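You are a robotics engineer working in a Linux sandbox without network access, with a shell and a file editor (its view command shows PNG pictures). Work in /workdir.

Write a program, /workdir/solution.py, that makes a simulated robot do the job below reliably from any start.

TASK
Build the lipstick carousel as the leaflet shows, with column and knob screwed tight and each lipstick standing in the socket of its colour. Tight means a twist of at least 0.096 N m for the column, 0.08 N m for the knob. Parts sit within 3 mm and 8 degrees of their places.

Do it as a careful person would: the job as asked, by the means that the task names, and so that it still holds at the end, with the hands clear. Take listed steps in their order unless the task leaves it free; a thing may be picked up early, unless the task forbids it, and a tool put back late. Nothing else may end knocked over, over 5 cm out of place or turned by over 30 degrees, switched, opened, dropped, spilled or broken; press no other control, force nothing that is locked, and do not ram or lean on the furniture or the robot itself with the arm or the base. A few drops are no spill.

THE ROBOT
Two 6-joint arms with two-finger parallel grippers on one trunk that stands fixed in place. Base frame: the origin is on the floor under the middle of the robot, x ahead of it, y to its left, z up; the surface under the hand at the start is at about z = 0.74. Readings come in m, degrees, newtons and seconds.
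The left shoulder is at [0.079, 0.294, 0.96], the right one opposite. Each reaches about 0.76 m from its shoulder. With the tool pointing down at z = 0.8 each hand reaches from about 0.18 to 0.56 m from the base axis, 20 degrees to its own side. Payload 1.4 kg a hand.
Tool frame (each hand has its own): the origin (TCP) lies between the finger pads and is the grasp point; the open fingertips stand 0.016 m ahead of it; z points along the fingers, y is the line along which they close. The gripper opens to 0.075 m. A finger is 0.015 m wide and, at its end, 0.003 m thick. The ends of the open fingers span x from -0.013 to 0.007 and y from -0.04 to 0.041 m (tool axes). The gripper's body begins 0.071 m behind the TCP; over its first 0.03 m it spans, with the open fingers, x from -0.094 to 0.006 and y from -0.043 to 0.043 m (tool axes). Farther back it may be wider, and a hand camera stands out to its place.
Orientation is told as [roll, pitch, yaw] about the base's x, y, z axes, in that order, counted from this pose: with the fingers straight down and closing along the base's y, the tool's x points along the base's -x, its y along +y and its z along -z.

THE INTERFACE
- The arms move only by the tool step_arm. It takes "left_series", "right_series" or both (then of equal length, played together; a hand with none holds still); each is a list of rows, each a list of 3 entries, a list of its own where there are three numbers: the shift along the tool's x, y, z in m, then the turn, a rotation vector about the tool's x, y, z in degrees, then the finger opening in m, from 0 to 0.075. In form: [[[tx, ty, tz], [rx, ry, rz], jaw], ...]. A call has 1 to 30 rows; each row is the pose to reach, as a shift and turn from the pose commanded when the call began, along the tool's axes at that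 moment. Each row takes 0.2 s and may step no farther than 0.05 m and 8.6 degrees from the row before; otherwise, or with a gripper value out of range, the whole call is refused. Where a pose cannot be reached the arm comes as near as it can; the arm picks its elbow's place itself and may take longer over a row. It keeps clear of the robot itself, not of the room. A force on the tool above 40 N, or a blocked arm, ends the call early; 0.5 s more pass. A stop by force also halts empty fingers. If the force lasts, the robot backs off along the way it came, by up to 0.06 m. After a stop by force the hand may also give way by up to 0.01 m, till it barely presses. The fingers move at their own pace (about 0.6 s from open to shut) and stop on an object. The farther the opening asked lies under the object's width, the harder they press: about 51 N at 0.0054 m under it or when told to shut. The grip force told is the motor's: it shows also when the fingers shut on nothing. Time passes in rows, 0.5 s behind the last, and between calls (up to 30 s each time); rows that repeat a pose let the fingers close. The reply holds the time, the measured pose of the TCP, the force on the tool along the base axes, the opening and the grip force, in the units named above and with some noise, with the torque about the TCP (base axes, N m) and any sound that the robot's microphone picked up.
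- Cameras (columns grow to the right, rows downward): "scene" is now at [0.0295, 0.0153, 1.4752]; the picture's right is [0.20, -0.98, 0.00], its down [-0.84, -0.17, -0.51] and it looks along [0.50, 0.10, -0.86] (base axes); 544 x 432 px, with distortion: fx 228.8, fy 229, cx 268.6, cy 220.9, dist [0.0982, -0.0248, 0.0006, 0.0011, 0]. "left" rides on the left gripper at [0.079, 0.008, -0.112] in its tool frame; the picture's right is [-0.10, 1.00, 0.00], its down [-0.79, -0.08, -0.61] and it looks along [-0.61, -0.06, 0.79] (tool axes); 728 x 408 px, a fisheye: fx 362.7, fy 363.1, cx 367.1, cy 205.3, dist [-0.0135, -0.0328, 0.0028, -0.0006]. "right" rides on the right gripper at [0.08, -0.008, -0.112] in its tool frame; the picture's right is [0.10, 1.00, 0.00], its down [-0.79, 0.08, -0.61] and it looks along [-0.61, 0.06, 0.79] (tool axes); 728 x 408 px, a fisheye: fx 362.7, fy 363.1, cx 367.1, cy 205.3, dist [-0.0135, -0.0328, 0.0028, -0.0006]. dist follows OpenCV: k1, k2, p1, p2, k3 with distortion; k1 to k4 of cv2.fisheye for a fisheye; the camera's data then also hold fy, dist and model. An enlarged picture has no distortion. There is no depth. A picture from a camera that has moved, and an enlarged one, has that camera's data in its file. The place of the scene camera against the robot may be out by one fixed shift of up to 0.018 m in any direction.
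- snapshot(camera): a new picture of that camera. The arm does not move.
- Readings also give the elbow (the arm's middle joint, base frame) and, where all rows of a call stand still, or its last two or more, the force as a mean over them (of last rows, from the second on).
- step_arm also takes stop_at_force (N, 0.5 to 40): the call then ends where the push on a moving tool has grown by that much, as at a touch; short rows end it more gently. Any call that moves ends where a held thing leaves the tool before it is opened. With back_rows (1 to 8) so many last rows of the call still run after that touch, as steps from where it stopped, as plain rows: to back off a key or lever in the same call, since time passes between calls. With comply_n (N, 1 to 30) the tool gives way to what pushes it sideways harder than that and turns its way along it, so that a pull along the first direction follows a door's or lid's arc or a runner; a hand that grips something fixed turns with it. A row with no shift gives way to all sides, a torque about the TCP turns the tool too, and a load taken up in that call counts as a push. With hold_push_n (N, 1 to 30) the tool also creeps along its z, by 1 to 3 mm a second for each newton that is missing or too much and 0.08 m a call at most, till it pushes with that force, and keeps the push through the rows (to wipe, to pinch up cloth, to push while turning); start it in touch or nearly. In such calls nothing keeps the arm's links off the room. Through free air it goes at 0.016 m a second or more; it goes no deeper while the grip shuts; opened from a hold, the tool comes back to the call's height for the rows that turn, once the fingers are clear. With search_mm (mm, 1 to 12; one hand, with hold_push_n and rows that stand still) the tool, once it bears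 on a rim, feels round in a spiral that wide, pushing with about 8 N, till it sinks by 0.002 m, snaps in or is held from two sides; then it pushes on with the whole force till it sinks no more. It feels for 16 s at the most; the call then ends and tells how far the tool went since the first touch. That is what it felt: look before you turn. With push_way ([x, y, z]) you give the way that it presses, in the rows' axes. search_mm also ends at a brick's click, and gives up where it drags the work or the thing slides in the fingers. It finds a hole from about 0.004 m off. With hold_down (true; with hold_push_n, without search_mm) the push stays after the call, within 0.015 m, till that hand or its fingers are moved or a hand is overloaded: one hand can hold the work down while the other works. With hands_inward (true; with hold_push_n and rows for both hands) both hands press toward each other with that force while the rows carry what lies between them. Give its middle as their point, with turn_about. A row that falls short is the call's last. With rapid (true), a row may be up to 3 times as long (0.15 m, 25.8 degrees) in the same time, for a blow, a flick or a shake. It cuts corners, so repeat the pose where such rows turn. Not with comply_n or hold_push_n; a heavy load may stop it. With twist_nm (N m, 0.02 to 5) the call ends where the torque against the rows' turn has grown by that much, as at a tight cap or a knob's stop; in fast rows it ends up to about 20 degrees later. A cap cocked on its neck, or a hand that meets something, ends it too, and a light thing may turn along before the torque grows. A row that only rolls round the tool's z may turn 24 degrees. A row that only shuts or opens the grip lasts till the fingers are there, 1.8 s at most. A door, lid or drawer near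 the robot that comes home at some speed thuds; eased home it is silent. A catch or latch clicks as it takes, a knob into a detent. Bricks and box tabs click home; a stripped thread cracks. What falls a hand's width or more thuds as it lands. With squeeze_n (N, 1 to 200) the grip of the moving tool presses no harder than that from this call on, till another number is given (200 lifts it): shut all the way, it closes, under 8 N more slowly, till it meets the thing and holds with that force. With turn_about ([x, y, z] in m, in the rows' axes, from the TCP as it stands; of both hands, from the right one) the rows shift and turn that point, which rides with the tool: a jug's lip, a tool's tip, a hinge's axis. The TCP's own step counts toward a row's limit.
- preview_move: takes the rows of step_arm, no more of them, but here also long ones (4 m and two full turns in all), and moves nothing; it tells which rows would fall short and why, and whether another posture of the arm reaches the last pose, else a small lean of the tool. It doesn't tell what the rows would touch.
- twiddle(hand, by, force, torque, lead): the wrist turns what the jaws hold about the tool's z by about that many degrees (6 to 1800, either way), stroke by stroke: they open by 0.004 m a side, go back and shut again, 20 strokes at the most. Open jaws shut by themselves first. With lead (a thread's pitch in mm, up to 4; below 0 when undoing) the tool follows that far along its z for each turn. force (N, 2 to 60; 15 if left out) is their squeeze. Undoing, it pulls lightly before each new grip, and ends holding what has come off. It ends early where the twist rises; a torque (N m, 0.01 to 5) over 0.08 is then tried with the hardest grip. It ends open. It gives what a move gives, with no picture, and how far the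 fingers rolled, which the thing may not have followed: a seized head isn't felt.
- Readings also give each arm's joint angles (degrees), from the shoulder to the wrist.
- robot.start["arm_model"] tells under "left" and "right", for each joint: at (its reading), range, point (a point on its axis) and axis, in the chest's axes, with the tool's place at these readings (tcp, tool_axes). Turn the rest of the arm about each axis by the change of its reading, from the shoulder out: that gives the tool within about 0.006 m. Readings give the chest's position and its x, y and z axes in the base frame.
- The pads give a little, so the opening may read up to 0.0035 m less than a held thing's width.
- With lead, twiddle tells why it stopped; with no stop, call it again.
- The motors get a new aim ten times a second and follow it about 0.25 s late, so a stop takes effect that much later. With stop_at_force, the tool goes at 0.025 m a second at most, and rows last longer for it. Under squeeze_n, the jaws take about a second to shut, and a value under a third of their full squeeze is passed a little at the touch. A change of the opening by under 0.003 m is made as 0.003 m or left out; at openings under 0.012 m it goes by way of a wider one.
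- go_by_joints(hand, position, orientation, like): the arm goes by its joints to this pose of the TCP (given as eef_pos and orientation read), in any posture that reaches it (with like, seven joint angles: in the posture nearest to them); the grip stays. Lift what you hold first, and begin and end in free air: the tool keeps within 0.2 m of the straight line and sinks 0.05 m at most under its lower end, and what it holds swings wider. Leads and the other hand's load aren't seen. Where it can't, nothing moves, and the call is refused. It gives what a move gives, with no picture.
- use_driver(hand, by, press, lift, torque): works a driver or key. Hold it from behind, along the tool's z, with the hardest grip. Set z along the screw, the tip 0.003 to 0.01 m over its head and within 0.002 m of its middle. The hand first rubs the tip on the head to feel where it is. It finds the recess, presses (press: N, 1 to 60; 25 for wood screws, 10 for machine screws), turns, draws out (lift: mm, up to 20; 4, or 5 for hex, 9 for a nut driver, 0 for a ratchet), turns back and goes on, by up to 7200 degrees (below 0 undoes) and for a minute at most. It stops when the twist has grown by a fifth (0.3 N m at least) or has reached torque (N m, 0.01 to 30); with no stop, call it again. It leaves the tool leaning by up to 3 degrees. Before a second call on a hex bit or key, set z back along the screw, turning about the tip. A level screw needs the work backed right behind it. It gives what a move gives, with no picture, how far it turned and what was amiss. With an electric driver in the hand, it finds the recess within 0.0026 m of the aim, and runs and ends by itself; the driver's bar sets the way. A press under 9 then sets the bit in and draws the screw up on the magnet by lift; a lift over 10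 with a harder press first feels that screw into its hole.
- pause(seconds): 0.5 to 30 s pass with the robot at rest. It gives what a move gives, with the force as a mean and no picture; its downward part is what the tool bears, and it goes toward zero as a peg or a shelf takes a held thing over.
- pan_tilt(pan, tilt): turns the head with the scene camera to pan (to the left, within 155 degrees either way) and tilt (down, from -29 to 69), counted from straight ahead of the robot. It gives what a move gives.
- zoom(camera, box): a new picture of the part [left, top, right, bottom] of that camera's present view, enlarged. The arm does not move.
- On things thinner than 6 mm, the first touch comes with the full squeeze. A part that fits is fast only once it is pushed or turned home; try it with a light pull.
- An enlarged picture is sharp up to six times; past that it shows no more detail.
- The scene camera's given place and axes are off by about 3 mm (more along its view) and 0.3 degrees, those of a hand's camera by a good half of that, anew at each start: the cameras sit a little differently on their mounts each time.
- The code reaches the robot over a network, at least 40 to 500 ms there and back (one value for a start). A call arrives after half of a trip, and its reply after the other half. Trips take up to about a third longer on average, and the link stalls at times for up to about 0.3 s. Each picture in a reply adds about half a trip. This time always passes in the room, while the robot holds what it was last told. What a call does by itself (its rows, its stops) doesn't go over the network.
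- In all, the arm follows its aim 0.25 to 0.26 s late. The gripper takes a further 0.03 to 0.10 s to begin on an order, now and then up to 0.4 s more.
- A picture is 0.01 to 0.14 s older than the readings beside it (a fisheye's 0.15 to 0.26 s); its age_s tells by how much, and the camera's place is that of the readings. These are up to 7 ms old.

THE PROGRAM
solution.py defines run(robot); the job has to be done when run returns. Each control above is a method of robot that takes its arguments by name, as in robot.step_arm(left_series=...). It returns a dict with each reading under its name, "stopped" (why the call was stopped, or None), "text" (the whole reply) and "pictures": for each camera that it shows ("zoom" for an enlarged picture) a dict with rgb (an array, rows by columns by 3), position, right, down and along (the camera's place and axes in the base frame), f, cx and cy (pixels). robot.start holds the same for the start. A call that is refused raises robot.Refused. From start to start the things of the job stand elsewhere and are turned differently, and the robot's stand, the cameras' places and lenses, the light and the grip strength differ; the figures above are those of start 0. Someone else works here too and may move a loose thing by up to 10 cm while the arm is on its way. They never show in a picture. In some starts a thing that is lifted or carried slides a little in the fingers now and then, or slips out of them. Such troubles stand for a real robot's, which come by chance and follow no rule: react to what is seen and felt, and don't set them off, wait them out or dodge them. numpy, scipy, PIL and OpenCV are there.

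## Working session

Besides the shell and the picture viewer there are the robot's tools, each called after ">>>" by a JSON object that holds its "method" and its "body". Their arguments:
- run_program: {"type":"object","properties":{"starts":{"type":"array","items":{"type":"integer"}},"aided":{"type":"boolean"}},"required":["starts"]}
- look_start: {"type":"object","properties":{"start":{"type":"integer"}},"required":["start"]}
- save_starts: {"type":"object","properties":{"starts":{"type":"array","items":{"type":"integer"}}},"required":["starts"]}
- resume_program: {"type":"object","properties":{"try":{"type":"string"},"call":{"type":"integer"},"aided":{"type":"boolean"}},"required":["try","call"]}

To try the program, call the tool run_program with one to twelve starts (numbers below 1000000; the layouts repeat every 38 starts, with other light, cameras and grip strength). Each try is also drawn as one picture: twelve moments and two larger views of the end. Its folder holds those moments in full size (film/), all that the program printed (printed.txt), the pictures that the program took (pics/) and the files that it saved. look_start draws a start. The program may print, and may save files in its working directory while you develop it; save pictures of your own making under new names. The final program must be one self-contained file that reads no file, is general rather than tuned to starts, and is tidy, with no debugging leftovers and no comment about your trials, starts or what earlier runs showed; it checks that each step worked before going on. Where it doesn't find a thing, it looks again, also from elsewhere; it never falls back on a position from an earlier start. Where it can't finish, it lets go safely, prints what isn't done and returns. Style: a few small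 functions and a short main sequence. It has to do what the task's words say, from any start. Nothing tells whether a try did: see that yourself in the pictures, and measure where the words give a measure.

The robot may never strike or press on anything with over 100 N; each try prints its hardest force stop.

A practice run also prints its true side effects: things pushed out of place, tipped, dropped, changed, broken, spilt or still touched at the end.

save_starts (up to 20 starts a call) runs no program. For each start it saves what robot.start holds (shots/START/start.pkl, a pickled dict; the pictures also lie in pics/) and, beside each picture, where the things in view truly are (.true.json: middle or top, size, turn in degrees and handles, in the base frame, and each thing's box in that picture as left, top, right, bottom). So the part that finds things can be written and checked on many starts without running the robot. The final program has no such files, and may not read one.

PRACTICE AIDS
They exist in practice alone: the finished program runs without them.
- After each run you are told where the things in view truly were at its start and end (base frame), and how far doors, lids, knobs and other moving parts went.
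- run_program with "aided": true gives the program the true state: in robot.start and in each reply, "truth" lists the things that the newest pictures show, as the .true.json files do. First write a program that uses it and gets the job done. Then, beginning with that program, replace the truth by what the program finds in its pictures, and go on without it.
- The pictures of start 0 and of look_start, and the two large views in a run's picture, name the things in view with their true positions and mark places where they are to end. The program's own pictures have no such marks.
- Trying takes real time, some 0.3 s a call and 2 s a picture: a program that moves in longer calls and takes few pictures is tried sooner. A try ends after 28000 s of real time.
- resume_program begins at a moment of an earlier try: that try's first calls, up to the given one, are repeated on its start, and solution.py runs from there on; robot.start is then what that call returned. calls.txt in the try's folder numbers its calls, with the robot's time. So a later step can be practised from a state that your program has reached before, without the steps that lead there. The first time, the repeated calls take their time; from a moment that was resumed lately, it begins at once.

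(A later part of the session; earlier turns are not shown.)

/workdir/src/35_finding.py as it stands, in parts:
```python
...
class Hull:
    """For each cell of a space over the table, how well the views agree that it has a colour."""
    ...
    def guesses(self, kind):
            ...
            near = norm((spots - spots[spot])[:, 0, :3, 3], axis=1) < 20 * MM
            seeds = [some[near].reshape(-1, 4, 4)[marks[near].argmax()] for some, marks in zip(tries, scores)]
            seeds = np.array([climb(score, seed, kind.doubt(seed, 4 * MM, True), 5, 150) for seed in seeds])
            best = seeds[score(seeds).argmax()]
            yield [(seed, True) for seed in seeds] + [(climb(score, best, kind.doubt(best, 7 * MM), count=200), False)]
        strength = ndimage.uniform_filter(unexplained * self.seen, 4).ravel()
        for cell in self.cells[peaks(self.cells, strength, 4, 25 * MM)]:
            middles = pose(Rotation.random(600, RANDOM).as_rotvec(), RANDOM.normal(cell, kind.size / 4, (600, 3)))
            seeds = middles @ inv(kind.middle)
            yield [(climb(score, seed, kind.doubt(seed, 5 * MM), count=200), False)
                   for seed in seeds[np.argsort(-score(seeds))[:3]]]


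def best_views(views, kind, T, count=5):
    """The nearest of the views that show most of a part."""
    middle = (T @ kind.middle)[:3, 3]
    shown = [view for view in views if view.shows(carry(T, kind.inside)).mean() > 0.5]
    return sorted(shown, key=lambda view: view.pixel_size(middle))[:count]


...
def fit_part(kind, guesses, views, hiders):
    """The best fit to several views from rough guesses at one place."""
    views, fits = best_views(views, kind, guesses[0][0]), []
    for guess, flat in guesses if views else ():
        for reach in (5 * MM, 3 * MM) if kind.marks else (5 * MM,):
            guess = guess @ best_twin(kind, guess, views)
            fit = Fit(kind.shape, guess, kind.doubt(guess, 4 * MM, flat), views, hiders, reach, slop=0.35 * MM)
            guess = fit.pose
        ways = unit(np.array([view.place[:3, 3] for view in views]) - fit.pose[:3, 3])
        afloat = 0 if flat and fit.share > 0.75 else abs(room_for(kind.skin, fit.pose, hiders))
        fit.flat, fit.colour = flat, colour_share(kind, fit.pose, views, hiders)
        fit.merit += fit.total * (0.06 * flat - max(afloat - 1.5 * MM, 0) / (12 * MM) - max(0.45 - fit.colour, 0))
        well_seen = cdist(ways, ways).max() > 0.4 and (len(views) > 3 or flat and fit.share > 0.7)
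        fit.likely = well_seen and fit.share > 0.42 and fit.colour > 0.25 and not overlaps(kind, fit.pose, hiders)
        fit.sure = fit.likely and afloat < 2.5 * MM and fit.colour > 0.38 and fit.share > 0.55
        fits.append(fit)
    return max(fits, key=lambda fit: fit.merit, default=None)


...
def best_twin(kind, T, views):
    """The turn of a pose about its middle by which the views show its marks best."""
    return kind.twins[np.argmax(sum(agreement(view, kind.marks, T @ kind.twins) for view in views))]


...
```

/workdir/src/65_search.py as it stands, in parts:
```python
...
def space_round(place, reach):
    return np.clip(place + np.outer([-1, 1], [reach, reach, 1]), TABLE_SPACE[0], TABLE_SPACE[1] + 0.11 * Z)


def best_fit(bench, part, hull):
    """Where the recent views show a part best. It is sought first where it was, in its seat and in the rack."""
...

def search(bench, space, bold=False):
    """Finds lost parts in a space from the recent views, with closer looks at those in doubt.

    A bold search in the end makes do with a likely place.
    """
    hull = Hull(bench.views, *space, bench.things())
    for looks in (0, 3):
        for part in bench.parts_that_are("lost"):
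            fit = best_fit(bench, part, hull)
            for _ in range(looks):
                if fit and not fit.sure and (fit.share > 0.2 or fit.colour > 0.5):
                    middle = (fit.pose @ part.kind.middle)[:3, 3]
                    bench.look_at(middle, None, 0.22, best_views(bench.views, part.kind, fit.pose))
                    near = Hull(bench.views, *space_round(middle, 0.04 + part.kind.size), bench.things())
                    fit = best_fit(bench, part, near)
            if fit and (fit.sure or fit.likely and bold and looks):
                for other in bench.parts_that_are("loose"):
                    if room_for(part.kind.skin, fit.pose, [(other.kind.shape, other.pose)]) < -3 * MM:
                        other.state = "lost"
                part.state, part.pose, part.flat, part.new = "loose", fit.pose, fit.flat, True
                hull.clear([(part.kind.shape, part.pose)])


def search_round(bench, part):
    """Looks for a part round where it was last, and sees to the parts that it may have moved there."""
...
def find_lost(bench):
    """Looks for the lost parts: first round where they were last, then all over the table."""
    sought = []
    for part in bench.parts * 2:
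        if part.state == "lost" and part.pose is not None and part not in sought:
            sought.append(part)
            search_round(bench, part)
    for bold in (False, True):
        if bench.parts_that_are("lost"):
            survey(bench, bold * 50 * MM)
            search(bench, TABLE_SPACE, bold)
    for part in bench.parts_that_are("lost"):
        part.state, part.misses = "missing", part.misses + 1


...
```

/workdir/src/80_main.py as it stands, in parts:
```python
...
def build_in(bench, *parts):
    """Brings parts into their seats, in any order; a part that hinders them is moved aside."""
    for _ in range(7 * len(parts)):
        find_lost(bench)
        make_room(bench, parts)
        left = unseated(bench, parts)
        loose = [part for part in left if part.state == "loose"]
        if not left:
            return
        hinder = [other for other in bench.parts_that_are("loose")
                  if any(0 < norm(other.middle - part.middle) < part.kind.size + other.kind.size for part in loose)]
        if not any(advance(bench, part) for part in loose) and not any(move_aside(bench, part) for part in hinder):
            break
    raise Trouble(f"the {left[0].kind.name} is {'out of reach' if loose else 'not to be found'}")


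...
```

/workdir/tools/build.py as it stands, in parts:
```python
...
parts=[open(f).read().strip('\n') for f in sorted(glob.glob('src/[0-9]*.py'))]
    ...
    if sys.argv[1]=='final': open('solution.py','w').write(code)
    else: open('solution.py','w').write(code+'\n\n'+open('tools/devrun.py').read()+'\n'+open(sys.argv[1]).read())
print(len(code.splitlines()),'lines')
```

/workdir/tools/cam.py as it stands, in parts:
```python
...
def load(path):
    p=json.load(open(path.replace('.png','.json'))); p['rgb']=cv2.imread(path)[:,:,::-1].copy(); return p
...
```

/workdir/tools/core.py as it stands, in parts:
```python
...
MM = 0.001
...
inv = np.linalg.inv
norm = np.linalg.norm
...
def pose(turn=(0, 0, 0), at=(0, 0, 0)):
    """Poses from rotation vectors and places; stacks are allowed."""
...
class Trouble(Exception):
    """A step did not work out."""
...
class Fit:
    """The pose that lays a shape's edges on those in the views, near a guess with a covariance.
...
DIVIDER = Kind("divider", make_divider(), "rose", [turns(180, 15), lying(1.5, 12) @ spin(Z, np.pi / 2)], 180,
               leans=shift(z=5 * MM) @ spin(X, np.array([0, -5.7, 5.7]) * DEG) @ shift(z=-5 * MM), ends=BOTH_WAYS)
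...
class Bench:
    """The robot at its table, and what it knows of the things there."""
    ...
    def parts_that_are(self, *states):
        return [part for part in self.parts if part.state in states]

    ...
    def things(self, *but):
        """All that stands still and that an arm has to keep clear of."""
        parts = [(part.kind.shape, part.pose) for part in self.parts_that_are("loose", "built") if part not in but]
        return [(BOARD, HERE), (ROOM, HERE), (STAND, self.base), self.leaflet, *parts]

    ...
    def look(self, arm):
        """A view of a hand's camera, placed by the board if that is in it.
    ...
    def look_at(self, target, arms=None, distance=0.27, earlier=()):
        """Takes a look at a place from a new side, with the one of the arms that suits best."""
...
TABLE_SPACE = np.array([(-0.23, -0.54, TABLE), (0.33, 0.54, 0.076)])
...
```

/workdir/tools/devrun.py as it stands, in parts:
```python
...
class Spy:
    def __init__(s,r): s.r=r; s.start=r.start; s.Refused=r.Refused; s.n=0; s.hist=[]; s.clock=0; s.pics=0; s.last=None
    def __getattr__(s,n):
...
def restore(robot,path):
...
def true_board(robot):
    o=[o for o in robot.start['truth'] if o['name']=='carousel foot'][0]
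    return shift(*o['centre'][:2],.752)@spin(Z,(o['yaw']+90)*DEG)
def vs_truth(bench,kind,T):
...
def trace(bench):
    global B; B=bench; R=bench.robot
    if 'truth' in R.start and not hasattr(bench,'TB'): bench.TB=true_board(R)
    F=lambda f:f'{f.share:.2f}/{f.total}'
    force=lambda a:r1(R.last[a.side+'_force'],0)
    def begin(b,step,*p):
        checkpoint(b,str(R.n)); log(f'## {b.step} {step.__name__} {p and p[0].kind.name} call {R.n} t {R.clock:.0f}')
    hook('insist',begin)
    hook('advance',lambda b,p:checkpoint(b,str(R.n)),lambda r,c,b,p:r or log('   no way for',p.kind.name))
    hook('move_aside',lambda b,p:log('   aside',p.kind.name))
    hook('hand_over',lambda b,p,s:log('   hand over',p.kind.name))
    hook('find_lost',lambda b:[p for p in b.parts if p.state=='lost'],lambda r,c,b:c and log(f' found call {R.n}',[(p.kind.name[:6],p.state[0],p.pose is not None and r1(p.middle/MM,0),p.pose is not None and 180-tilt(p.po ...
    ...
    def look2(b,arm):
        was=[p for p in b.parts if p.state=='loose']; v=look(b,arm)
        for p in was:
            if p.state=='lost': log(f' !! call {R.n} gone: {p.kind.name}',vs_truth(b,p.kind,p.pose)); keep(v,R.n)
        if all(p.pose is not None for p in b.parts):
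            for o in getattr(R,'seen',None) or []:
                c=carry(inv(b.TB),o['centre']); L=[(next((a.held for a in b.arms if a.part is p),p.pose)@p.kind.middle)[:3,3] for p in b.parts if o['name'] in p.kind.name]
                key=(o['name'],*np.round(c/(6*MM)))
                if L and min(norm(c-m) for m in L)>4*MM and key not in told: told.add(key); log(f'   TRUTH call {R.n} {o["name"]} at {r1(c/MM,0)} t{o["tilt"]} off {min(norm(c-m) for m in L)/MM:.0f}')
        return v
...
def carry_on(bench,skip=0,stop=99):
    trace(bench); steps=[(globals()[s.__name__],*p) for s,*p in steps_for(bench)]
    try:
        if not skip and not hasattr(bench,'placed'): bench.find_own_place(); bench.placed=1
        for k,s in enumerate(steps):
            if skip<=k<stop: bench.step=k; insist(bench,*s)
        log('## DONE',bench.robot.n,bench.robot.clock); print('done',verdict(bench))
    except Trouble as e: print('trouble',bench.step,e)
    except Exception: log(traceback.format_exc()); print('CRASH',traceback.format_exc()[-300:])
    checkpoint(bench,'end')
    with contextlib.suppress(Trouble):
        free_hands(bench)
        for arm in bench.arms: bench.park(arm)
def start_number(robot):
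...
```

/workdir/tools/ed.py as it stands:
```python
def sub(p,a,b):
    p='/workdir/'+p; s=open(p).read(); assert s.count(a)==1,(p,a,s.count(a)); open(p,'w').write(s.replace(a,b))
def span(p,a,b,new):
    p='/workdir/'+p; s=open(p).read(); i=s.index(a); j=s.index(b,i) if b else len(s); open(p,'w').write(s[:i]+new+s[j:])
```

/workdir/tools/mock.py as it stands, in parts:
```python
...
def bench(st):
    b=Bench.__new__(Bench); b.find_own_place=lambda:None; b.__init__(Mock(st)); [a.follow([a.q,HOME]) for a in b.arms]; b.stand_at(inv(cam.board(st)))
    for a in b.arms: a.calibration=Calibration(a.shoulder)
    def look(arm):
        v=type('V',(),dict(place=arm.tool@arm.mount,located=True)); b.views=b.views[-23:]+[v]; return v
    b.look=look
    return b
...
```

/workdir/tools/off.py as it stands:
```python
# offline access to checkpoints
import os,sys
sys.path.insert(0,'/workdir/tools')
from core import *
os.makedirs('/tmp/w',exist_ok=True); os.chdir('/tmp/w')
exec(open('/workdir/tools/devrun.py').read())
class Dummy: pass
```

```bash
cd /workdir; export PYTHONPATH=$PYTHONPATH:/workdir/tools OMP_NUM_THREADS=1; cp -r src src_041; python - <<'EOF'
from ed import *
sub('src/35_finding.py','''        for reach in (5 * MM, 3 * MM) if kind.marks else (5 * MM,):
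            guess = guess @ best_twin(kind, guess, views)
            fit = Fit(kind.shape, guess, kind.doubt(guess, 4 * MM, flat), views, hiders, reach, slop=0.35 * MM)
''','''        for reach in np.multiply((15, 5, 3) if kind.size > 60 * MM else (5, 3) if kind.marks else (5,), MM):
            guess = guess @ best_twin(kind, guess, views)
            doubt = kind.doubt(guess, max(0.8 * reach, 4 * MM), flat)
            fit = Fit(kind.shape, guess, doubt, views, hiders, reach, slop=0.35 * MM)
''')
sub('src/35_finding.py','''            seeds = middles @ inv(kind.middle)
''','''            seeds = middles[(middles[:, 2, 2] > 0.3) | (len(kind.postures) > 1)] @ inv(kind.middle)
''')
sub('src/65_search.py','''                    middle = (fit.pose @ part.kind.middle)[:3, 3]
                    bench.look_at(middle, None, 0.22, best_views(bench.views, part.kind, fit.pose))
                    near = Hull(bench.views, *space_round(middle, 0.04 + part.kind.size), bench.things())
                    fit = best_fit(bench, part, near)
''','''                    with contextlib.suppress(Trouble):
                        fit = closer_fit(bench, part, fit.pose)
''')
sub('src/65_search.py','''def search(bench, space, bold=False):''','''def closer_fit(bench, part, T):
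    """The best fit near a pose after one more look at it, from close by."""
    middle = (T @ part.kind.middle)[:3, 3]
    bench.look_at(middle, None, 0.22, best_views(bench.views, part.kind, T))
    return best_fit(bench, part, Hull(bench.views, *space_round(middle, 0.04 + part.kind.size), bench.things()))


def search(bench, space, bold=False):''')
sub('src/65_search.py','''            sought.append(part)
            search_round(bench, part)
''','''            sought.append(part)
            with contextlib.suppress(Trouble):
                search_round(bench, part)
''')
sub('src/80_main.py','''            break
    raise Trouble(f"the {left[0].kind.name} is {'out''','''            break
    for part in bench.parts_that_are("loose"):
        part.state = "lost" if part in parts else "loose"
    raise Trouble(f"the {left[0].kind.name} is {'out''')
sub('tools/devrun.py','''    o=[o for o in robot.start['truth'] if o['name']=='carousel foot'][0]
''','''    o=[o for o in robot.start['truth']+(getattr(robot,'seen',None) or []) if o['name']=='carousel foot']
    if not o: return None
    o=o[0]
''')
sub('tools/devrun.py','''    if 'truth' in R.start and not hasattr(bench,'TB'): bench.TB=true_board(R)
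''','''    if 'truth' in R.start and getattr(bench,'TB',None) is None: bench.TB=true_board(R)
''')
sub('tools/devrun.py','''        was=[p for p in b.parts if p.state=='loose']; v=look(b,arm)
''','''        was=[p for p in b.parts if p.state=='loose']; v=look(b,arm)
        if 'truth' in R.start and b.TB is None: b.TB=true_board(R)
''')
EOF
cat tools/build.py; cat tools/xall.py; cat tools/xinj.py; ls tools
```

```text
import glob,sys,os
os.chdir('/workdir')
parts=[open(f).read().strip('\n') for f in sorted(glob.glob('src/[0-9]*.py'))]
code='\n\n\n'.join(parts)+'\n'
open('tools/core.py','w').write(code)
compile(code,'core.py','exec')
if len(sys.argv)>1:
    if sys.argv[1]=='final': open('solution.py','w').write(code)
    else: open('solution.py','w').write(code+'\n\n'+open('tools/devrun.py').read()+'\n'+open(sys.argv[1]).read())
print(len(code.splitlines()),'lines')
def run(robot):
    carry_on(Bench(Spy(robot)))
PLAN={16:dict(slide=0.3),17:dict(slips=[('divider',2)]),18:dict(slips=[('upper',1)]),19:dict(slips=[('column',1)])}
def run(robot):
    n=start_number(robot); b=Bench(Spy(robot)); log('start',n,PLAN.get(n)); inject(b,seed=n or 0,**PLAN.get(n,{})); carry_on(b)
__pycache__
ba.py
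build.py
cam.py
cases.py
core.py
dev.py
devrun.py
drive.py
ed.py
kin.py
layouts.py
mock.py
mont.py
off.py
p.sh
plansim.py
show.py
sum.py
t_83.py
t_83b.py
t_83c.py
t_basin.py
t_car.py
t_cases.py
t_fill.py
t_find.py
t_hand.py
t_hang.py
t_plan.py
t_rank.py
t_ring.py
t_ring2.py
t_ring3.py
t_s2.py
t_search.py
t_show.py
t_slide.py
t_slide2.py
t_slot.py
t_strip.py
t_track.py
t_verify.py
t_yaw.py
x1.py
x10.py
x11.py
x12.py
x13.py
x14.py
x15.py
x16.py
x2.py
x3.py
x4.py
x5.py
x6.py
x7.py
x8.py
x9.py
x_survey.py
xall.py
xinj.py
xlib.py
```

```bash
cd /workdir; export PYTHONPATH=$PYTHONPATH:/workdir/tools OMP_NUM_THREADS=1; python tools/build.py; cat > tools/t_surv.py <<'EOF'
# first-survey search without closer looks, against what the run later held
from off import *
import glob,time,core
def no(*a): raise Trouble('x')
Bench.look_at=no
for d in [d for a in sys.argv[1:] for d in sorted(glob.glob('/workdir/runs/'+a))]:
    S=sorted(glob.glob(d+'/cp_s*.pkl'),key=lambda f:int(f.split('cp_s')[1][:-4]))
    C=sorted(glob.glob(d+'/cp_[0-9]*.pkl'),key=lambda f:int(f.split('cp_')[1][:-4]))
    if not S or len(C)<2: continue
    b=restore(Dummy(),S[0]); c=restore(Dummy(),C[1]); t=time.process_time()
    search(b,TABLE_SPACE); out=[]
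    for p in b.parts[:-1]:
        if p.state!='loose': out.append(p.kind.name+' lost'); continue
        q=min((q for q in c.parts if q.kind is p.kind and q.pose is not None),key=lambda q:norm(q.middle-p.middle),default=None)
        if q is None: out.append(p.kind.name+' new'); continue
        e=norm(q.middle-p.middle)/MM; a=np.degrees(np.arccos(np.clip(q.pose[2,2],-1,1))-np.arccos(np.clip(p.pose[2,2],-1,1)))
        if e>2 or (abs(a)>8 and p.kind is not DIVIDER): out.append(f'{p.kind.name} off {e:.0f} {a:.0f}')
    print(d[-11:],f'{time.process_time()-t:.0f}s',out,flush=True)
EOF
(timeout 570 python tools/t_surv.py '041*' '040*' '038*' > /tmp/a.txt 2>&1 &  timeout 570 python tools/t_surv.py '039*' '037*' '036*' > /tmp/b.txt 2>&1; wait); cat /tmp/a.txt /tmp/b.txt
```

```text
2392 lines
041_start80 54s ['knob off 304 -0']
041_start81 16s ['column lost']
041_start83 85s ['pink lipstick lost', 'lower tier off 3 171', 'column lost']
040_start76 12s ['column off 155 -0']
040_start77 16s ['brown lipstick off 296 -0', 'column off 350 -0', 'bearing ring lost']
040_start78 13s ['red lipstick off 352 -0']
040_start79 20s ['pink lipstick lost', 'column off 532 0']
038_start16 15s ['purple lipstick off 411 -0']
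038_start17 42s ['orange lipstick lost', 'upper tier lost']
038_start18 18s ['bearing ring lost']
038_start19 12s ['bearing ring lost']
039_start20 21s ['pink lipstick lost', 'column off 133 -0']
039_start21 11s []
039_start22 12s ['red lipstick off 405 0', 'purple lipstick off 276 -0']
039_start23 10s ['brown lipstick off 287 0']
037_start12 40s ['brown lipstick lost']
037_start13 48s ['red lipstick off 145 -0', 'brown lipstick off 545 15']
037_start14 18s ['red lipstick lost', 'brown lipstick off 484 -0', 'column off 407 3', 'knob off 216 -0']
037_start15 22s ['purple lipstick lost', 'column off 329 -0']
036_start10 17s ['orange lipstick off 472 -0', 'pink lipstick lost']
036_start11 17s ['column lost', 'knob off 284 -0']
/036_start8 24s ['red lipstick off 536 -0', 'orange lipstick off 155 -0', 'pink lipstick lost', 'column off 397 -0']
/036_start9 8s []
```

```bash
cd /workdir; export PYTHONPATH=$PYTHONPATH:/workdir/tools OMP_NUM_THREADS=1
python tools/build.py tools/xall.py
```

```text
2392 lines
```

>>> {"method": "run_program", "body": {"starts": [83,82,121,84], "aided": true}}

```text
start 83: the program crashed; ended at 0 s after 0 calls; force stops 0; side effects: none; picture: runs/042_start83/film.png
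truly, at the start (base frame, m): bearing ring middle [0.51, -0.06, 0.756], turned 95.0 degrees; lower tier middle [0.681, 0.074, 0.767], turned -24.0 degrees; divider middle [0.598, -0.078, 0.782], turned -45.0 degrees; divider middle [0.577, -0.099, 0.782], turned -45.0 degrees; divider middle [0.556, -0.12, 0.782], turned -45.0 degrees; divider middle [0.535, -0.141, 0.782], turned -45.0 degrees; upper tier middle [0.296, -0.476, 0.762], turned -22.0 degrees; lipstick middle [0.293, -0.295, 0.788], turned -118.0 degrees; lipstick middle [0.444, 0.029, 0.75], turned 45.0 degrees; lipstick middle [0.224, -0.377, 0.788], turned 153.0 degrees; lipstick middle [0.337, -0.211, 0.788], turned 149.0 degrees; lipstick middle [0.199, -0.194, 0.75], turned -133.0 degrees; column middle [0.271, -0.194, 0.764], turned -9.0 degrees; knob middle [0.466, -0.278, 0.766], turned 135.0 degrees; carousel foot middle [0.438, -0.17, 0.785], turned -135.0 degrees; carousel board middle [0.438, -0.17, 0.752], turned -135.0 degrees
truly, at the end (base frame, m): bearing ring middle [0.51, -0.06, 0.756], turned 95.0 degrees; lower tier middle [0.681, 0.074, 0.767], turned -24.0 degrees; divider middle [0.598, -0.078, 0.782], turned -45.0 degrees; divider middle [0.577, -0.099, 0.782], turned -45.0 degrees; divider middle [0.556, -0.12, 0.782], turned -45.0 degrees; divider middle [0.535, -0.141, 0.782], turned -45.0 degrees; upper tier middle [0.296, -0.476, 0.762], turned -22.0 degrees; lipstick middle [0.293, -0.295, 0.788], turned -118.0 degrees; lipstick middle [0.444, 0.029, 0.75], turned 45.0 degrees; lipstick middle [0.224, -0.377, 0.788], turned 153.0 degrees; lipstick middle [0.337, -0.211, 0.788], turned 149.0 degrees; lipstick middle [0.199, -0.194, 0.75], turned -133.0 degrees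; column middle [0.271, -0.194, 0.764], turned -9.0 degrees; knob middle [0.466, -0.278, 0.766], turned 135.0 degrees; carousel foot middle [0.438, -0.17, 0.785], turned -135.0 degrees; carousel board middle [0.438, -0.17, 0.752], turned -135.0 degrees
Traceback (most recent call last):
  File "solution.py", line 2568, in run
    carry_on(Bench(Spy(robot)))
    ~~~~~~~~^^^^^^^^^^^^^^^^^^^
  File "solution.py", line 2523, in carry_on
    trace(bench); steps=[(globals()[s.__name__],*p) for s,*p in steps_for(bench)]
    ~~~~~^^^^^^^
  File "solution.py", line 2463, in trace
    if 'truth' in R.start and getattr(bench,'TB',None) is None: bench.TB=true_board(R)
                                                                         ~~~~~~~~~~^^^
  File "solution.py", line 2434, in true_board
    o=[o for o in robot.start['truth']+(getattr(robot,'seen',None) or []) if o['name']=='carousel foot']
                  ~~~~~~~~~~~~~~~~~~~~^^~~~~~~~~~~~~~~~~~~~~~~~~~~~~~~~~~
TypeError: can only concatenate list (not "function") to list

start 82: the program crashed; ended at 0 s after 0 calls; force stops 0; side effects: none; picture: runs/042_start82/film.png
truly, at the start (base frame, m): bearing ring middle [0.418, 0.158, 0.756], turned -90.0 degrees; lower tier middle [0.396, 0.291, 0.767], turned -81.0 degrees; divider middle [0.528, 0.218, 0.782], turned 0.0 degrees; divider middle [0.528, 0.188, 0.782], turned 0.0 degrees; divider middle [0.528, 0.158, 0.782], turned 0.0 degrees; divider middle [0.528, 0.128, 0.782], turned 0.0 degrees; upper tier middle [0.448, -0.24, 0.764], turned -87.0 degrees; lipstick middle [0.617, -0.105, 0.75], turned -93.0 degrees; lipstick middle [0.615, 0.027, 0.761], turned 49.0 degrees; lipstick middle [0.546, -0.172, 0.788], turned -90.0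 degrees; lipstick middle [0.462, -0.124, 0.788], turned -95.0 degrees; lipstick middle [0.45, -0.386, 0.75], turned 0.0 degrees; column middle [0.392, -0.06, 0.764], turned 126.0 degrees; knob middle [0.403, -0.121, 0.766], turned -5.0 degrees; bathroom door middle [0.0, 0.719, 0.999], turned to 0.0 degrees (shut 0.0, open 100.0)
truly, at the end (base frame, m): bearing ring middle [0.418, 0.158, 0.756], turned -90.0 degrees; lower tier middle [0.396, 0.291, 0.767], turned -81.0 degrees; divider middle [0.528, 0.218, 0.782], turned 0.0 degrees; divider middle [0.528, 0.188, 0.782], turned 0.0 degrees; divider middle [0.528, 0.158, 0.782], turned 0.0 degrees; divider middle [0.528, 0.128, 0.782], turned 0.0 degrees; upper tier middle [0.448, -0.24, 0.764], turned -87.0 degrees; lipstick middle [0.617, -0.105, 0.75], turned -93.0 degrees; lipstick middle [0.615, 0.027, 0.761], turned 49.0 degrees; lipstick middle [0.546, -0.172, 0.788], turned -90.0 degrees; lipstick middle [0.462, -0.124, 0.788], turned -95.0 degrees; lipstick middle [0.45, -0.386, 0.75], turned 0.0 degrees; column middle [0.392, -0.06, 0.764], turned 126.0 degrees; knob middle [0.403, -0.121, 0.766], turned -5.0 degrees; bathroom door middle [0.0, 0.719, 0.999], turned to 0.0 degrees (shut 0.0, open 100.0)
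truly, parts that move: bathroom door turns from 0 (shut) to 100 (open) degrees: 0 at the start, 0 to 0 on the way, 0 at the end
Traceback (most recent call last):
  File "solution.py", line 2568, in run
    carry_on(Bench(Spy(robot)))
    ~~~~~~~~^^^^^^^^^^^^^^^^^^^
  File "solution.py", line 2523, in carry_on
    trace(bench); steps=[(globals()[s.__name__],*p) for s,*p in steps_for(bench)]
    ~~~~~^^^^^^^
  File "solution.py", line 2463, in trace
    if 'truth' in R.start and getattr(bench,'TB',None) is None: bench.TB=true_board(R)
                                                                         ~~~~~~~~~~^^^
  File "solution.py", line 2434, in true_board
    o=[o for o in robot.start['truth']+(getattr(robot,'seen',None) or []) if o['name']=='carousel foot']
                  ~~~~~~~~~~~~~~~~~~~~^^~~~~~~~~~~~~~~~~~~~~~~~~~~~~~~~~~
TypeError: can only concatenate list (not "function") to list

start 121: the program crashed; ended at 0 s after 0 calls; force stops 0; side effects: none; picture: runs/042_start121/film.png
truly, at the start (base frame, m): bearing ring middle [0.51, -0.06, 0.756], turned 95.0 degrees; lower tier middle [0.681, 0.074, 0.767], turned -24.0 degrees; divider middle [0.598, -0.078, 0.782], turned -45.0 degrees; divider middle [0.577, -0.099, 0.782], turned -45.0 degrees; divider middle [0.556, -0.12, 0.782], turned -45.0 degrees; divider middle [0.535, -0.141, 0.782], turned -45.0 degrees; upper tier middle [0.296, -0.476, 0.762], turned -22.0 degrees; lipstick middle [0.293, -0.295, 0.788], turned -118.0 degrees; lipstick middle [0.444, 0.029, 0.75], turned 45.0 degrees; lipstick middle [0.224, -0.377, 0.788], turned 153.0 degrees; lipstick middle [0.337, -0.211, 0.788], turned 149.0 degrees; lipstick middle [0.199, -0.194, 0.75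], turned -133.0 degrees; column middle [0.271, -0.194, 0.764], turned -9.0 degrees; knob middle [0.466, -0.278, 0.766], turned 135.0 degrees; carousel foot middle [0.438, -0.17, 0.785], turned -135.0 degrees; carousel board middle [0.438, -0.17, 0.752], turned -135.0 degrees
truly, at the end (base frame, m): bearing ring middle [0.51, -0.06, 0.756], turned 95.0 degrees; lower tier middle [0.681, 0.074, 0.767], turned -24.0 degrees; divider middle [0.598, -0.078, 0.782], turned -45.0 degrees; divider middle [0.577, -0.099, 0.782], turned -45.0 degrees; divider middle [0.556, -0.12, 0.782], turned -45.0 degrees; divider middle [0.535, -0.141, 0.782], turned -45.0 degrees; upper tier middle [0.296, -0.476, 0.762], turned -22.0 degrees; lipstick middle [0.293, -0.295, 0.788], turned -118.0 degrees; lipstick middle [0.444, 0.029, 0.75], turned 45.0 degrees; lipstick middle [0.224, -0.377, 0.788], turned 153.0 degrees; lipstick middle [0.337, -0.211, 0.788], turned 149.0 degrees; lipstick middle [0.199, -0.194, 0.75], turned -133.0 degrees; column middle [0.271, -0.194, 0.764], turned -9.0 degrees; knob middle [0.466, -0.278, 0.766], turned 135.0 degrees; carousel foot middle [0.438, -0.17, 0.785], turned -135.0 degrees; carousel board middle [0.438, -0.17, 0.752], turned -135.0 degrees
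Traceback (most recent call last):
  File "solution.py", line 2568, in run
    carry_on(Bench(Spy(robot)))
    ~~~~~~~~^^^^^^^^^^^^^^^^^^^
  File "solution.py", line 2523, in carry_on
    trace(bench); steps=[(globals()[s.__name__],*p) for s,*p in steps_for(bench)]
    ~~~~~^^^^^^^
  File "solution.py", line 2463, in trace
    if 'truth' in R.start and getattr(bench,'TB',None) is None: bench.TB=true_board(R)
                                                                         ~~~~~~~~~~^^^
  File "solution.py", line 2434, in true_board
    o=[o for o in robot.start['truth']+(getattr(robot,'seen',None) or []) if o['name']=='carousel foot']
                  ~~~~~~~~~~~~~~~~~~~~^^~~~~~~~~~~~~~~~~~~~~~~~~~~~~~~~~~
TypeError: can only concatenate list (not "function") to list

start 84: the program crashed; ended at 0 s after 0 calls; force stops 0; side effects: none; picture: runs/042_start84/film.png
truly, at the start (base frame, m): bearing ring middle [0.358, 0.233, 0.756], turned -114.0 degrees; lower tier middle [0.411, 0.403, 0.767], turned -64.0 degrees; divider middle [0.428, 0.268, 0.782], turned 0.0 degrees; divider middle [0.428, 0.238, 0.782], turned 0.0 degrees; divider middle [0.428, 0.208, 0.782], turned 0.0 degrees; divider middle [0.428, 0.178, 0.782], turned 0.0 degrees; upper tier middle [0.374, -0.258, 0.764], turned -161.0 degrees; lipstick middle [0.518, 0.058, 0.75], turned 88.0 degrees; lipstick middle [0.364, 0.001, 0.788], turned -167.0 degrees; lipstick middle [0.256, -0.187, 0.776], turned 115.0 degrees; lipstick middle [0.52, -0.078, 0.75], turned 88.0 degrees; lipstick middle [0.422, -0.074, 0.788], turned 164.0 degrees; column middle [0.469, 0.13, 0.764], turned -43.0 degrees; knob middle [0.348, -0.087, 0.766], turned -100.0 degrees;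 carousel foot middle [0.38, 0.09, 0.785], turned -90.0 degrees; carousel board middle [0.38, 0.09, 0.752], turned -90.0 degrees
truly, at the end (base frame, m): bearing ring middle [0.358, 0.233, 0.756], turned -114.0 degrees; lower tier middle [0.411, 0.403, 0.767], turned -64.0 degrees; divider middle [0.428, 0.268, 0.782], turned 0.0 degrees; divider middle [0.428, 0.238, 0.782], turned 0.0 degrees; divider middle [0.428, 0.208, 0.782], turned 0.0 degrees; divider middle [0.428, 0.178, 0.782], turned 0.0 degrees; upper tier middle [0.374, -0.258, 0.764], turned -161.0 degrees; lipstick middle [0.518, 0.058, 0.75], turned 88.0 degrees; lipstick middle [0.364, 0.001, 0.788], turned -167.0 degrees; lipstick middle [0.256, -0.187, 0.776], turned 115.0 degrees; lipstick middle [0.52, -0.078, 0.75], turned 88.0 degrees; lipstick middle [0.422, -0.074, 0.788], turned 164.0 degrees; column middle [0.469, 0.13, 0.764], turned -43.0 degrees; knob middle [0.348, -0.087, 0.766], turned -100.0 degrees; carousel foot middle [0.38, 0.09, 0.785], turned -90.0 degrees; carousel board middle [0.38, 0.09, 0.752], turned -90.0 degrees
Traceback (most recent call last):
  File "solution.py", line 2568, in run
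    carry_on(Bench(Spy(robot)))
    ~~~~~~~~^^^^^^^^^^^^^^^^^^^
  File "solution.py", line 2523, in carry_on
    trace(bench); steps=[(globals()[s.__name__],*p) for s,*p in steps_for(bench)]
    ~~~~~^^^^^^^
  File "solution.py", line 2463, in trace
    if 'truth' in R.start and getattr(bench,'TB',None) is None: bench.TB=true_board(R)
                                                                         ~~~~~~~~~~^^^
  File "solution.py", line 2434, in true_board
    o=[o for o in robot.start['truth']+(getattr(robot,'seen',None) or []) if o['name']=='carousel foot']
                  ~~~~~~~~~~~~~~~~~~~~^^~~~~~~~~~~~~~~~~~~~~~~~~~~~~~~~~~
TypeError: can only concatenate list (not "function") to list
```

```bash
cd /workdir; export PYTHONPATH=$PYTHONPATH:/workdir/tools OMP_NUM_THREADS=1; python - <<'EOF'
from ed import *
sub('tools/devrun.py','s.pics=0; s.last=None','s.pics=0; s.last=None; s.seen=None')
EOF
python tools/build.py tools/xall.py; cat > /tmp/chk.py <<'EOF'
import pickle,os,runpy
os.chdir('/tmp/w')
g=runpy.run_path('/workdir/solution.py')
for n in (6,7):
    class R:
        Refused=KeyError
        start=pickle.load(open(f'/workdir/shots/{n}/start.pkl','rb'))
    R.start['truth']=[]
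    b=g['Bench'](g['Spy'](R())); g['trace'](b); print(b.TB)
EOF
python /tmp/chk.py
```

```text
2392 lines
None
None
```

>>> {"method": "run_program", "body": {"starts": [83,82,121,84], "aided": true}}

```text
start 83: the program ran to its end; ended at 1531 s after 651 calls; force stops 0; side effects: none; picture: runs/043_start83/film.png
truly, at the start (base frame, m): bearing ring middle [0.51, -0.06, 0.756], turned 95.0 degrees; lower tier middle [0.681, 0.074, 0.767], turned -24.0 degrees; divider middle [0.598, -0.078, 0.782], turned -45.0 degrees; divider middle [0.577, -0.099, 0.782], turned -45.0 degrees; divider middle [0.556, -0.12, 0.782], turned -45.0 degrees; divider middle [0.535, -0.141, 0.782], turned -45.0 degrees; upper tier middle [0.296, -0.476, 0.762], turned -22.0 degrees; lipstick middle [0.293, -0.295, 0.788], turned -118.0 degrees; lipstick middle [0.444, 0.029, 0.75], turned 45.0 degrees; lipstick middle [0.224, -0.377, 0.788], turned 153.0 degrees; lipstick middle [0.337, -0.211, 0.788], turned 149.0 degrees; lipstick middle [0.199, -0.194, 0.75], turned -133.0 degrees; column middle [0.271, -0.194, 0.764], turned -9.0 degrees; knob middle [0.466, -0.278, 0.766], turned 135.0 degrees; carousel foot middle [0.438, -0.17, 0.785], turned -135.0 degrees; carousel board middle [0.438, -0.17, 0.752], turned -135.0 degrees
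truly, at the end (base frame, m): lower tier middle [0.439, -0.169, 0.791], turned -95.0 degrees; divider middle [0.442, -0.122, 0.811], turned -95.0 degrees; divider middle [0.485, -0.172, 0.811], turned -5.0 degrees; divider middle [0.435, -0.214, 0.811], turned 85.0 degrees; divider middle [0.394, -0.165, 0.811], turned -5.0 degrees; upper tier middle [0.439, -0.169, 0.87], turned 72.0 degrees; lipstick middle [0.479, -0.182, 0.899], turned 5.0 degrees; lipstick middle [0.463, -0.135, 0.899], turned -110.0 degrees; lipstick middle [0.415, -0.135, 0.899], turned 136.0 degrees; lipstick middle [0.399, -0.183, 0.899], turned -154.0 degrees; lipstick middle [0.439, -0.21, 0.899], turned -149.0 degrees; column middle [0.439, -0.169, 0.851], turned 155.0 degrees; knob middle [0.439, -0.169, 0.897], turned 6.0 degrees; carousel board middle [0.438, -0.17, 0.752], turned -135.0 degrees
done OK foot [0.0,1.0]

start 82: the program ran to its end; ended at 1580 s after 744 calls; force stops 0; side effects: none; picture: runs/043_start82/film.png
truly, at the start (base frame, m): bearing ring middle [0.418, 0.158, 0.756], turned -90.0 degrees; lower tier middle [0.396, 0.291, 0.767], turned -81.0 degrees; divider middle [0.528, 0.218, 0.782], turned 0.0 degrees; divider middle [0.528, 0.188, 0.782], turned 0.0 degrees; divider middle [0.528, 0.158, 0.782], turned 0.0 degrees; divider middle [0.528, 0.128, 0.782], turned 0.0 degrees; upper tier middle [0.448, -0.24, 0.764], turned -87.0 degrees; lipstick middle [0.617, -0.105, 0.75], turned -93.0 degrees; lipstick middle [0.615, 0.027, 0.761], turned 49.0 degrees; lipstick middle [0.546, -0.172, 0.788], turned -90.0 degrees; lipstick middle [0.462, -0.124, 0.788], turned -95.0 degrees; lipstick middle [0.45, -0.386, 0.75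], turned 0.0 degrees; column middle [0.392, -0.06, 0.764], turned 126.0 degrees; knob middle [0.403, -0.121, 0.766], turned -5.0 degrees; bathroom door middle [0.0, 0.719, 0.999], turned to 0.0 degrees (shut 0.0, open 100.0)
truly, at the end (base frame, m): lower tier middle [0.48, 0.04, 0.791], turned 180.0 degrees; divider middle [0.479, -0.005, 0.811], turned -90.0 degrees; divider middle [0.526, 0.04, 0.811], turned 0.0 degrees; divider middle [0.48, 0.086, 0.811], turned -90.0 degrees; divider middle [0.435, 0.041, 0.811], turned -1.0 degrees; upper tier middle [0.48, 0.04, 0.87], turned -127.0 degrees; lipstick middle [0.446, 0.065, 0.899], turned -10.0 degrees; lipstick middle [0.445, 0.016, 0.899], turned 12.0 degrees; lipstick middle [0.492, -0.001, 0.899], turned -131.0 degrees; lipstick middle [0.522, 0.039, 0.899], turned -94.0 degrees; lipstick middle [0.493, 0.079, 0.899], turned -57.0 degrees; column middle [0.48, 0.04, 0.851], turned -155.0 degrees; knob middle [0.48, 0.04, 0.897], turned -4.0 degrees; carousel foot middle [0.48, 0.04, 0.785], turned -91.0 degrees
truly, parts that move: bathroom door turns from 0 (shut) to 100 (open) degrees: 0 at the start, 0 to 0 on the way, 0 at the end
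done OK foot [0.0,0.0]

start 121: the program ran to its end; ended at 1620 s after 438 calls; force stops 0; side effects: none; picture: runs/043_start121/film.png
truly, at the start (base frame, m): bearing ring middle [0.51, -0.06, 0.756], turned 95.0 degrees; lower tier middle [0.681, 0.074, 0.767], turned -24.0 degrees; divider middle [0.598, -0.078, 0.782], turned -45.0 degrees; divider middle [0.577, -0.099, 0.782], turned -45.0 degrees; divider middle [0.556, -0.12, 0.782], turned -45.0 degrees; divider middle [0.535, -0.141, 0.782], turned -45.0 degrees; upper tier middle [0.296, -0.476, 0.762], turned -22.0 degrees; lipstick middle [0.293, -0.295, 0.788], turned -118.0 degrees; lipstick middle [0.444, 0.029, 0.75], turned 45.0 degrees; lipstick middle [0.224, -0.377, 0.788], turned 153.0 degrees; lipstick middle [0.337, -0.211, 0.788], turned 149.0 degrees; lipstick middle [0.199, -0.194, 0.75], turned -133.0 degrees; column middle [0.271, -0.194, 0.764], turned -9.0 degrees; knob middle [0.466, -0.278, 0.766], turned 135.0 degrees; carousel foot middle [0.438, -0.17, 0.785], turned -135.0 degrees; carousel board middle [0.438, -0.17, 0.752], turned -135.0 degrees
truly, at the end (base frame, m): bearing ring middle [0.439, -0.17, 0.772], turned 38.0 degrees; lower tier middle [0.681, 0.074, 0.767], turned -24.0 degrees; divider middle [0.598, -0.078, 0.782], turned -45.0 degrees; divider middle [0.577, -0.099, 0.782], turned -45.0 degrees; divider middle [0.556, -0.12, 0.782], turned -45.0 degrees; divider middle [0.535, -0.141, 0.782], turned -45.0 degrees; upper tier middle [0.296, -0.476, 0.762], turned -22.0 degrees; lipstick middle [0.293, -0.295, 0.788], turned -118.0 degrees; lipstick middle [0.444, 0.029, 0.75], turned 45.0 degrees; lipstick middle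 [0.224, -0.377, 0.788], turned 153.0 degrees; lipstick middle [0.337, -0.211, 0.788], turned 149.0 degrees; lipstick middle [0.199, -0.194, 0.75], turned -133.0 degrees; column middle [0.271, -0.194, 0.764], turned -9.0 degrees; knob middle [0.466, -0.278, 0.766], turned 135.0 degrees; carousel foot middle [0.438, -0.17, 0.785], turned -135.0 degrees; carousel board middle [0.438, -0.17, 0.752], turned -135.0 degrees
trouble 1 the lower tier is not to be found

start 84: the program ran to its end; ended at 1704 s after 744 calls; force stops 0; side effects: none; picture: runs/043_start84/film.png
truly, at the start (base frame, m): bearing ring middle [0.358, 0.233, 0.756], turned -114.0 degrees; lower tier middle [0.411, 0.403, 0.767], turned -64.0 degrees; divider middle [0.428, 0.268, 0.782], turned 0.0 degrees; divider middle [0.428, 0.238, 0.782], turned 0.0 degrees; divider middle [0.428, 0.208, 0.782], turned 0.0 degrees; divider middle [0.428, 0.178, 0.782], turned 0.0 degrees; upper tier middle [0.374, -0.258, 0.764], turned -161.0 degrees; lipstick middle [0.518, 0.058, 0.75], turned 88.0 degrees; lipstick middle [0.364, 0.001, 0.788], turned -167.0 degrees; lipstick middle [0.256, -0.187, 0.776], turned 115.0 degrees; lipstick middle [0.52, -0.078, 0.75], turned 88.0 degrees; lipstick middle [0.422, -0.074, 0.788], turned 164.0 degrees; column middle [0.469, 0.13, 0.764], turned -43.0 degrees; knob middle [0.348, -0.087, 0.766], turned -100.0 degrees; carousel foot middle [0.38, 0.09, 0.785], turned -90.0 degrees; carousel board middle [0.38, 0.09, 0.752], turned -90.0 degrees
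truly, at the end (base frame, m): lower tier middle [0.38, 0.09, 0.791], turned 116.0 degrees; divider middle [0.4, 0.048, 0.811], turned -64.0 degrees; divider middle [0.42, 0.11, 0.811], turned 26.0 degrees; divider middle [0.34, 0.068, 0.811], turned 26.0 degrees; divider middle [0.362, 0.132, 0.811], turned -64.0 degrees; upper tier middle [0.38, 0.09, 0.87], turned 169.0 degrees; lipstick middle [0.387, 0.131, 0.899], turned -40.0 degrees; lipstick middle [0.343, 0.11, 0.899], turned 136.0 degrees; lipstick middle [0.348, 0.061, 0.899], turned 79.0 degrees; lipstick middle [0.397, 0.052, 0.899], turned 97.0 degrees; lipstick middle [0.421, 0.095, 0.899], turned 171.0 degrees; column middle [0.38, 0.09, 0.851], turned 97.0 degrees; knob middle [0.38, 0.09, 0.897], turned -144.0 degrees; carousel foot middle [0.38, 0.09, 0.785], turned -96.0 degrees; carousel board middle [0.38, 0.09, 0.752], turned -90.0 degrees
done OK foot [0.0,0.0]
```

```bash
cd /workdir; grep -v creep runs/043_start121/log.txt | cut -c1-330 | head -50; ls runs/043_start121; python tools/sum.py 043 | cut -c1-220 | grep -v "start121" | head -70
```

```text
## 0 build_in bearing ring call 18 t 46
 found call 102 [('divide', 'l', '[54.0,90.0,30.0]', 0, 1), ('divide', 'l', '[50.0,120.0,30.0]', 0, 1), ('divide', 'l', '[49.0,150.0,30.0]', 0, 1), ('divide', 'l', '[49.0,180.0,29.0]', 0, 1), ('red li', 'l', '[-14.0,-191.0,37.0]', 0, 1), ('orange', 'l', '[-137.0,147.0,-2.0]', 90, 1), ('pink l', 'l', '[-5.0,-298.0,37.0]', 0, 1), 
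 take bearing ring right call 102 merit -0.6 w 48 at [-1.0,0.0,18.0] tilts 5 5 from [-27.0,128.0,1.0] to [0.0,0.0,16.0] 0
   part 105 [0.0,-0.0,-0.0,0.2,0.3,-0.0] 0.92 r ([0.1, -0.7, 0.6], 0.1, 0)
   grip 116 [-0.9,-0.2,-0.0,0.3,-0.0,-0.4] 0.80/113 lr ([0.1, 0.0, -0.0], 0.7, 0)
   dabs [7.6] [-1.2,-0.2,0.0]
   let go [-0.2,0.5,-0.1,0.4,0.1,0.7] [1.0,2.0,3.0]
   part 130 [-0.5,0.4,0.0,0.5,0.6,0.2] 0.71 lr ([-0.2, -0.0, 0.1], 0.6, 0)
## 1 build_in lower tier call 130 t 441
 !! build_in call 130: the lower tier is not to be found
 found call 198 [('lower ', 'l', '[4.0,344.0,12.0]', 0, 1)]
 take lower tier left call 198 merit -1.2 w 28 at [-8.0,-3.0,33.0] tilts 47 48 from [4.0,344.0,-2.0] to [-0.0,0.0,24.0] 0
   TRUTH call 201 lower tier at [-1.0,344.0,15.0] t0 off 5
   TRUTH call 201 divider at [48.0,89.0,30.0] t0 off 6
 !! see_part call 201: the lower tier is not where it should be
 found call 277 [('lower ', 'm', '[4.0,344.0,12.0]', 0, 1)]
 !! build_in call 277: the lower tier is not to be found
 found call 351 [('lower ', 'm', '[4.0,344.0,12.0]', 0, 1)]
 !! build_in call 351: the lower tier is not to be found
 found call 437 [('lower ', 'm', '[4.0,344.0,12.0]', 0, 1)]
 !! build_in call 437: the lower tier is not to be found
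 !! build_in call 437: the lower tier is not to be found
 !! build_in call 437: the lower tier is not to be found
 !! build_in call 437: the lower tier is not to be found
 !! build_in call 437: the lower tier is not to be found
 !! build_in call 437: the lower tier is not to be found
calls.txt
cp_102.pkl
cp_130.pkl
cp_18.pkl
cp_198.pkl
cp_end.pkl
cp_s159.pkl
cp_s198.pkl
cp_s210.pkl
cp_s239.pkl
cp_s277.pkl
cp_s286.pkl
cp_s316.pkl
cp_s351.pkl
cp_s361.pkl
cp_s392.pkl
cp_s428.pkl
cp_s46.pkl
cp_s95.pkl
cp_v105.pkl
cp_v116.pkl
cp_v130.pkl
cp_v201.pkl
film
film.png
log.txt
pics
printed.txt
solution.py
 # 1 build_in lower tier call 130
 !! build_in call 130: the lower tier is not to be found
 found call 198 [('lower ','l','[4,344,12]',0,1)]
   TRUTH call 201 lower tier at [-1,344,15] t0 off 5
   TRUTH call 201 divider at [48,89,30] t0 off 6
 !! see_part call 201: the lower tier is not where it should be
 found call 277 [('lower ','m','[4,344,12]',0,1)]
 !! build_in call 277: the lower tier is not to be found
 found call 351 [('lower ','m','[4,344,12]',0,1)]
 !! build_in call 351: the lower tier is not to be found
 found call 437 [('lower ','m','[4,344,12]',0,1)]
 !! build_in call 437: the lower tier is not to be found
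== 043_start82 ## DONE 743 1573.5 | 17 takes 0 short done OK foot [0.0,0.0]
 # 0 build_in bearing ring call 15
   aside orange lipstick
   pinch 45.5
 # 6 build_in upper tier call 362
   dabs [1.2,1.3,1.3,7] [-1,1,0]
 # 10 build_in red lipstick call 538
   TRUTH call 607 lipstick at [-34,-24,186] t0 off 4
== 043_start83 ## DONE 650 1525.0 | 15 takes 0 short done OK foot [0.0,1.0]
 # 1 build_in lower tier call 92
   TRUTH call 105 lower tier at [1,-2,100] t1 off 4
 # 2 build_in divider call 123
   TRUTH call 234 divider at [-28,35,91] t1 off 4
 # 5 screw column call 292
   twists [0.09,0.3] squeeze 45
   TRUTH call 348 divider at [-31,37,59] t0 off 4
   TRUTH call 348 divider at [-35,-28,59] t0 off 5
== 043_start84 ## DONE 742 1694.6 | 19 takes 0 short done OK foot [0.0,0.0]
 # 0 build_in bearing ring call 16
   aside red lipstick
   aside orange lipstick
   aside column
   TRUTH call 122 column at [-170,343,0] t90 off 5
 # 5 screw column call 350
   TRUTH call 403 divider at [-41,-20,59] t6 off 4
 # 7 build_in knob call 432
   stopped 442 row 7 (left hand): the held thing left the tool
 !! take call 442: the left arm was stopped in row 7 (left hand): the held thing left the tool; the commanded pose is now the measured one
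   TRUTH call 448 knob at [-32,-178,14] t0 off 34
 found call 455 [('knob','l','[-33,-178,14]',0,1)]
 # 8 screw knob call 485
   TRUTH call 554 divider at [-18,42,59] t6 off 6
 # 10 build_in red lipstick call 561
   TRUTH call 715 lipstick at [41,5,176] t0 off 5
```

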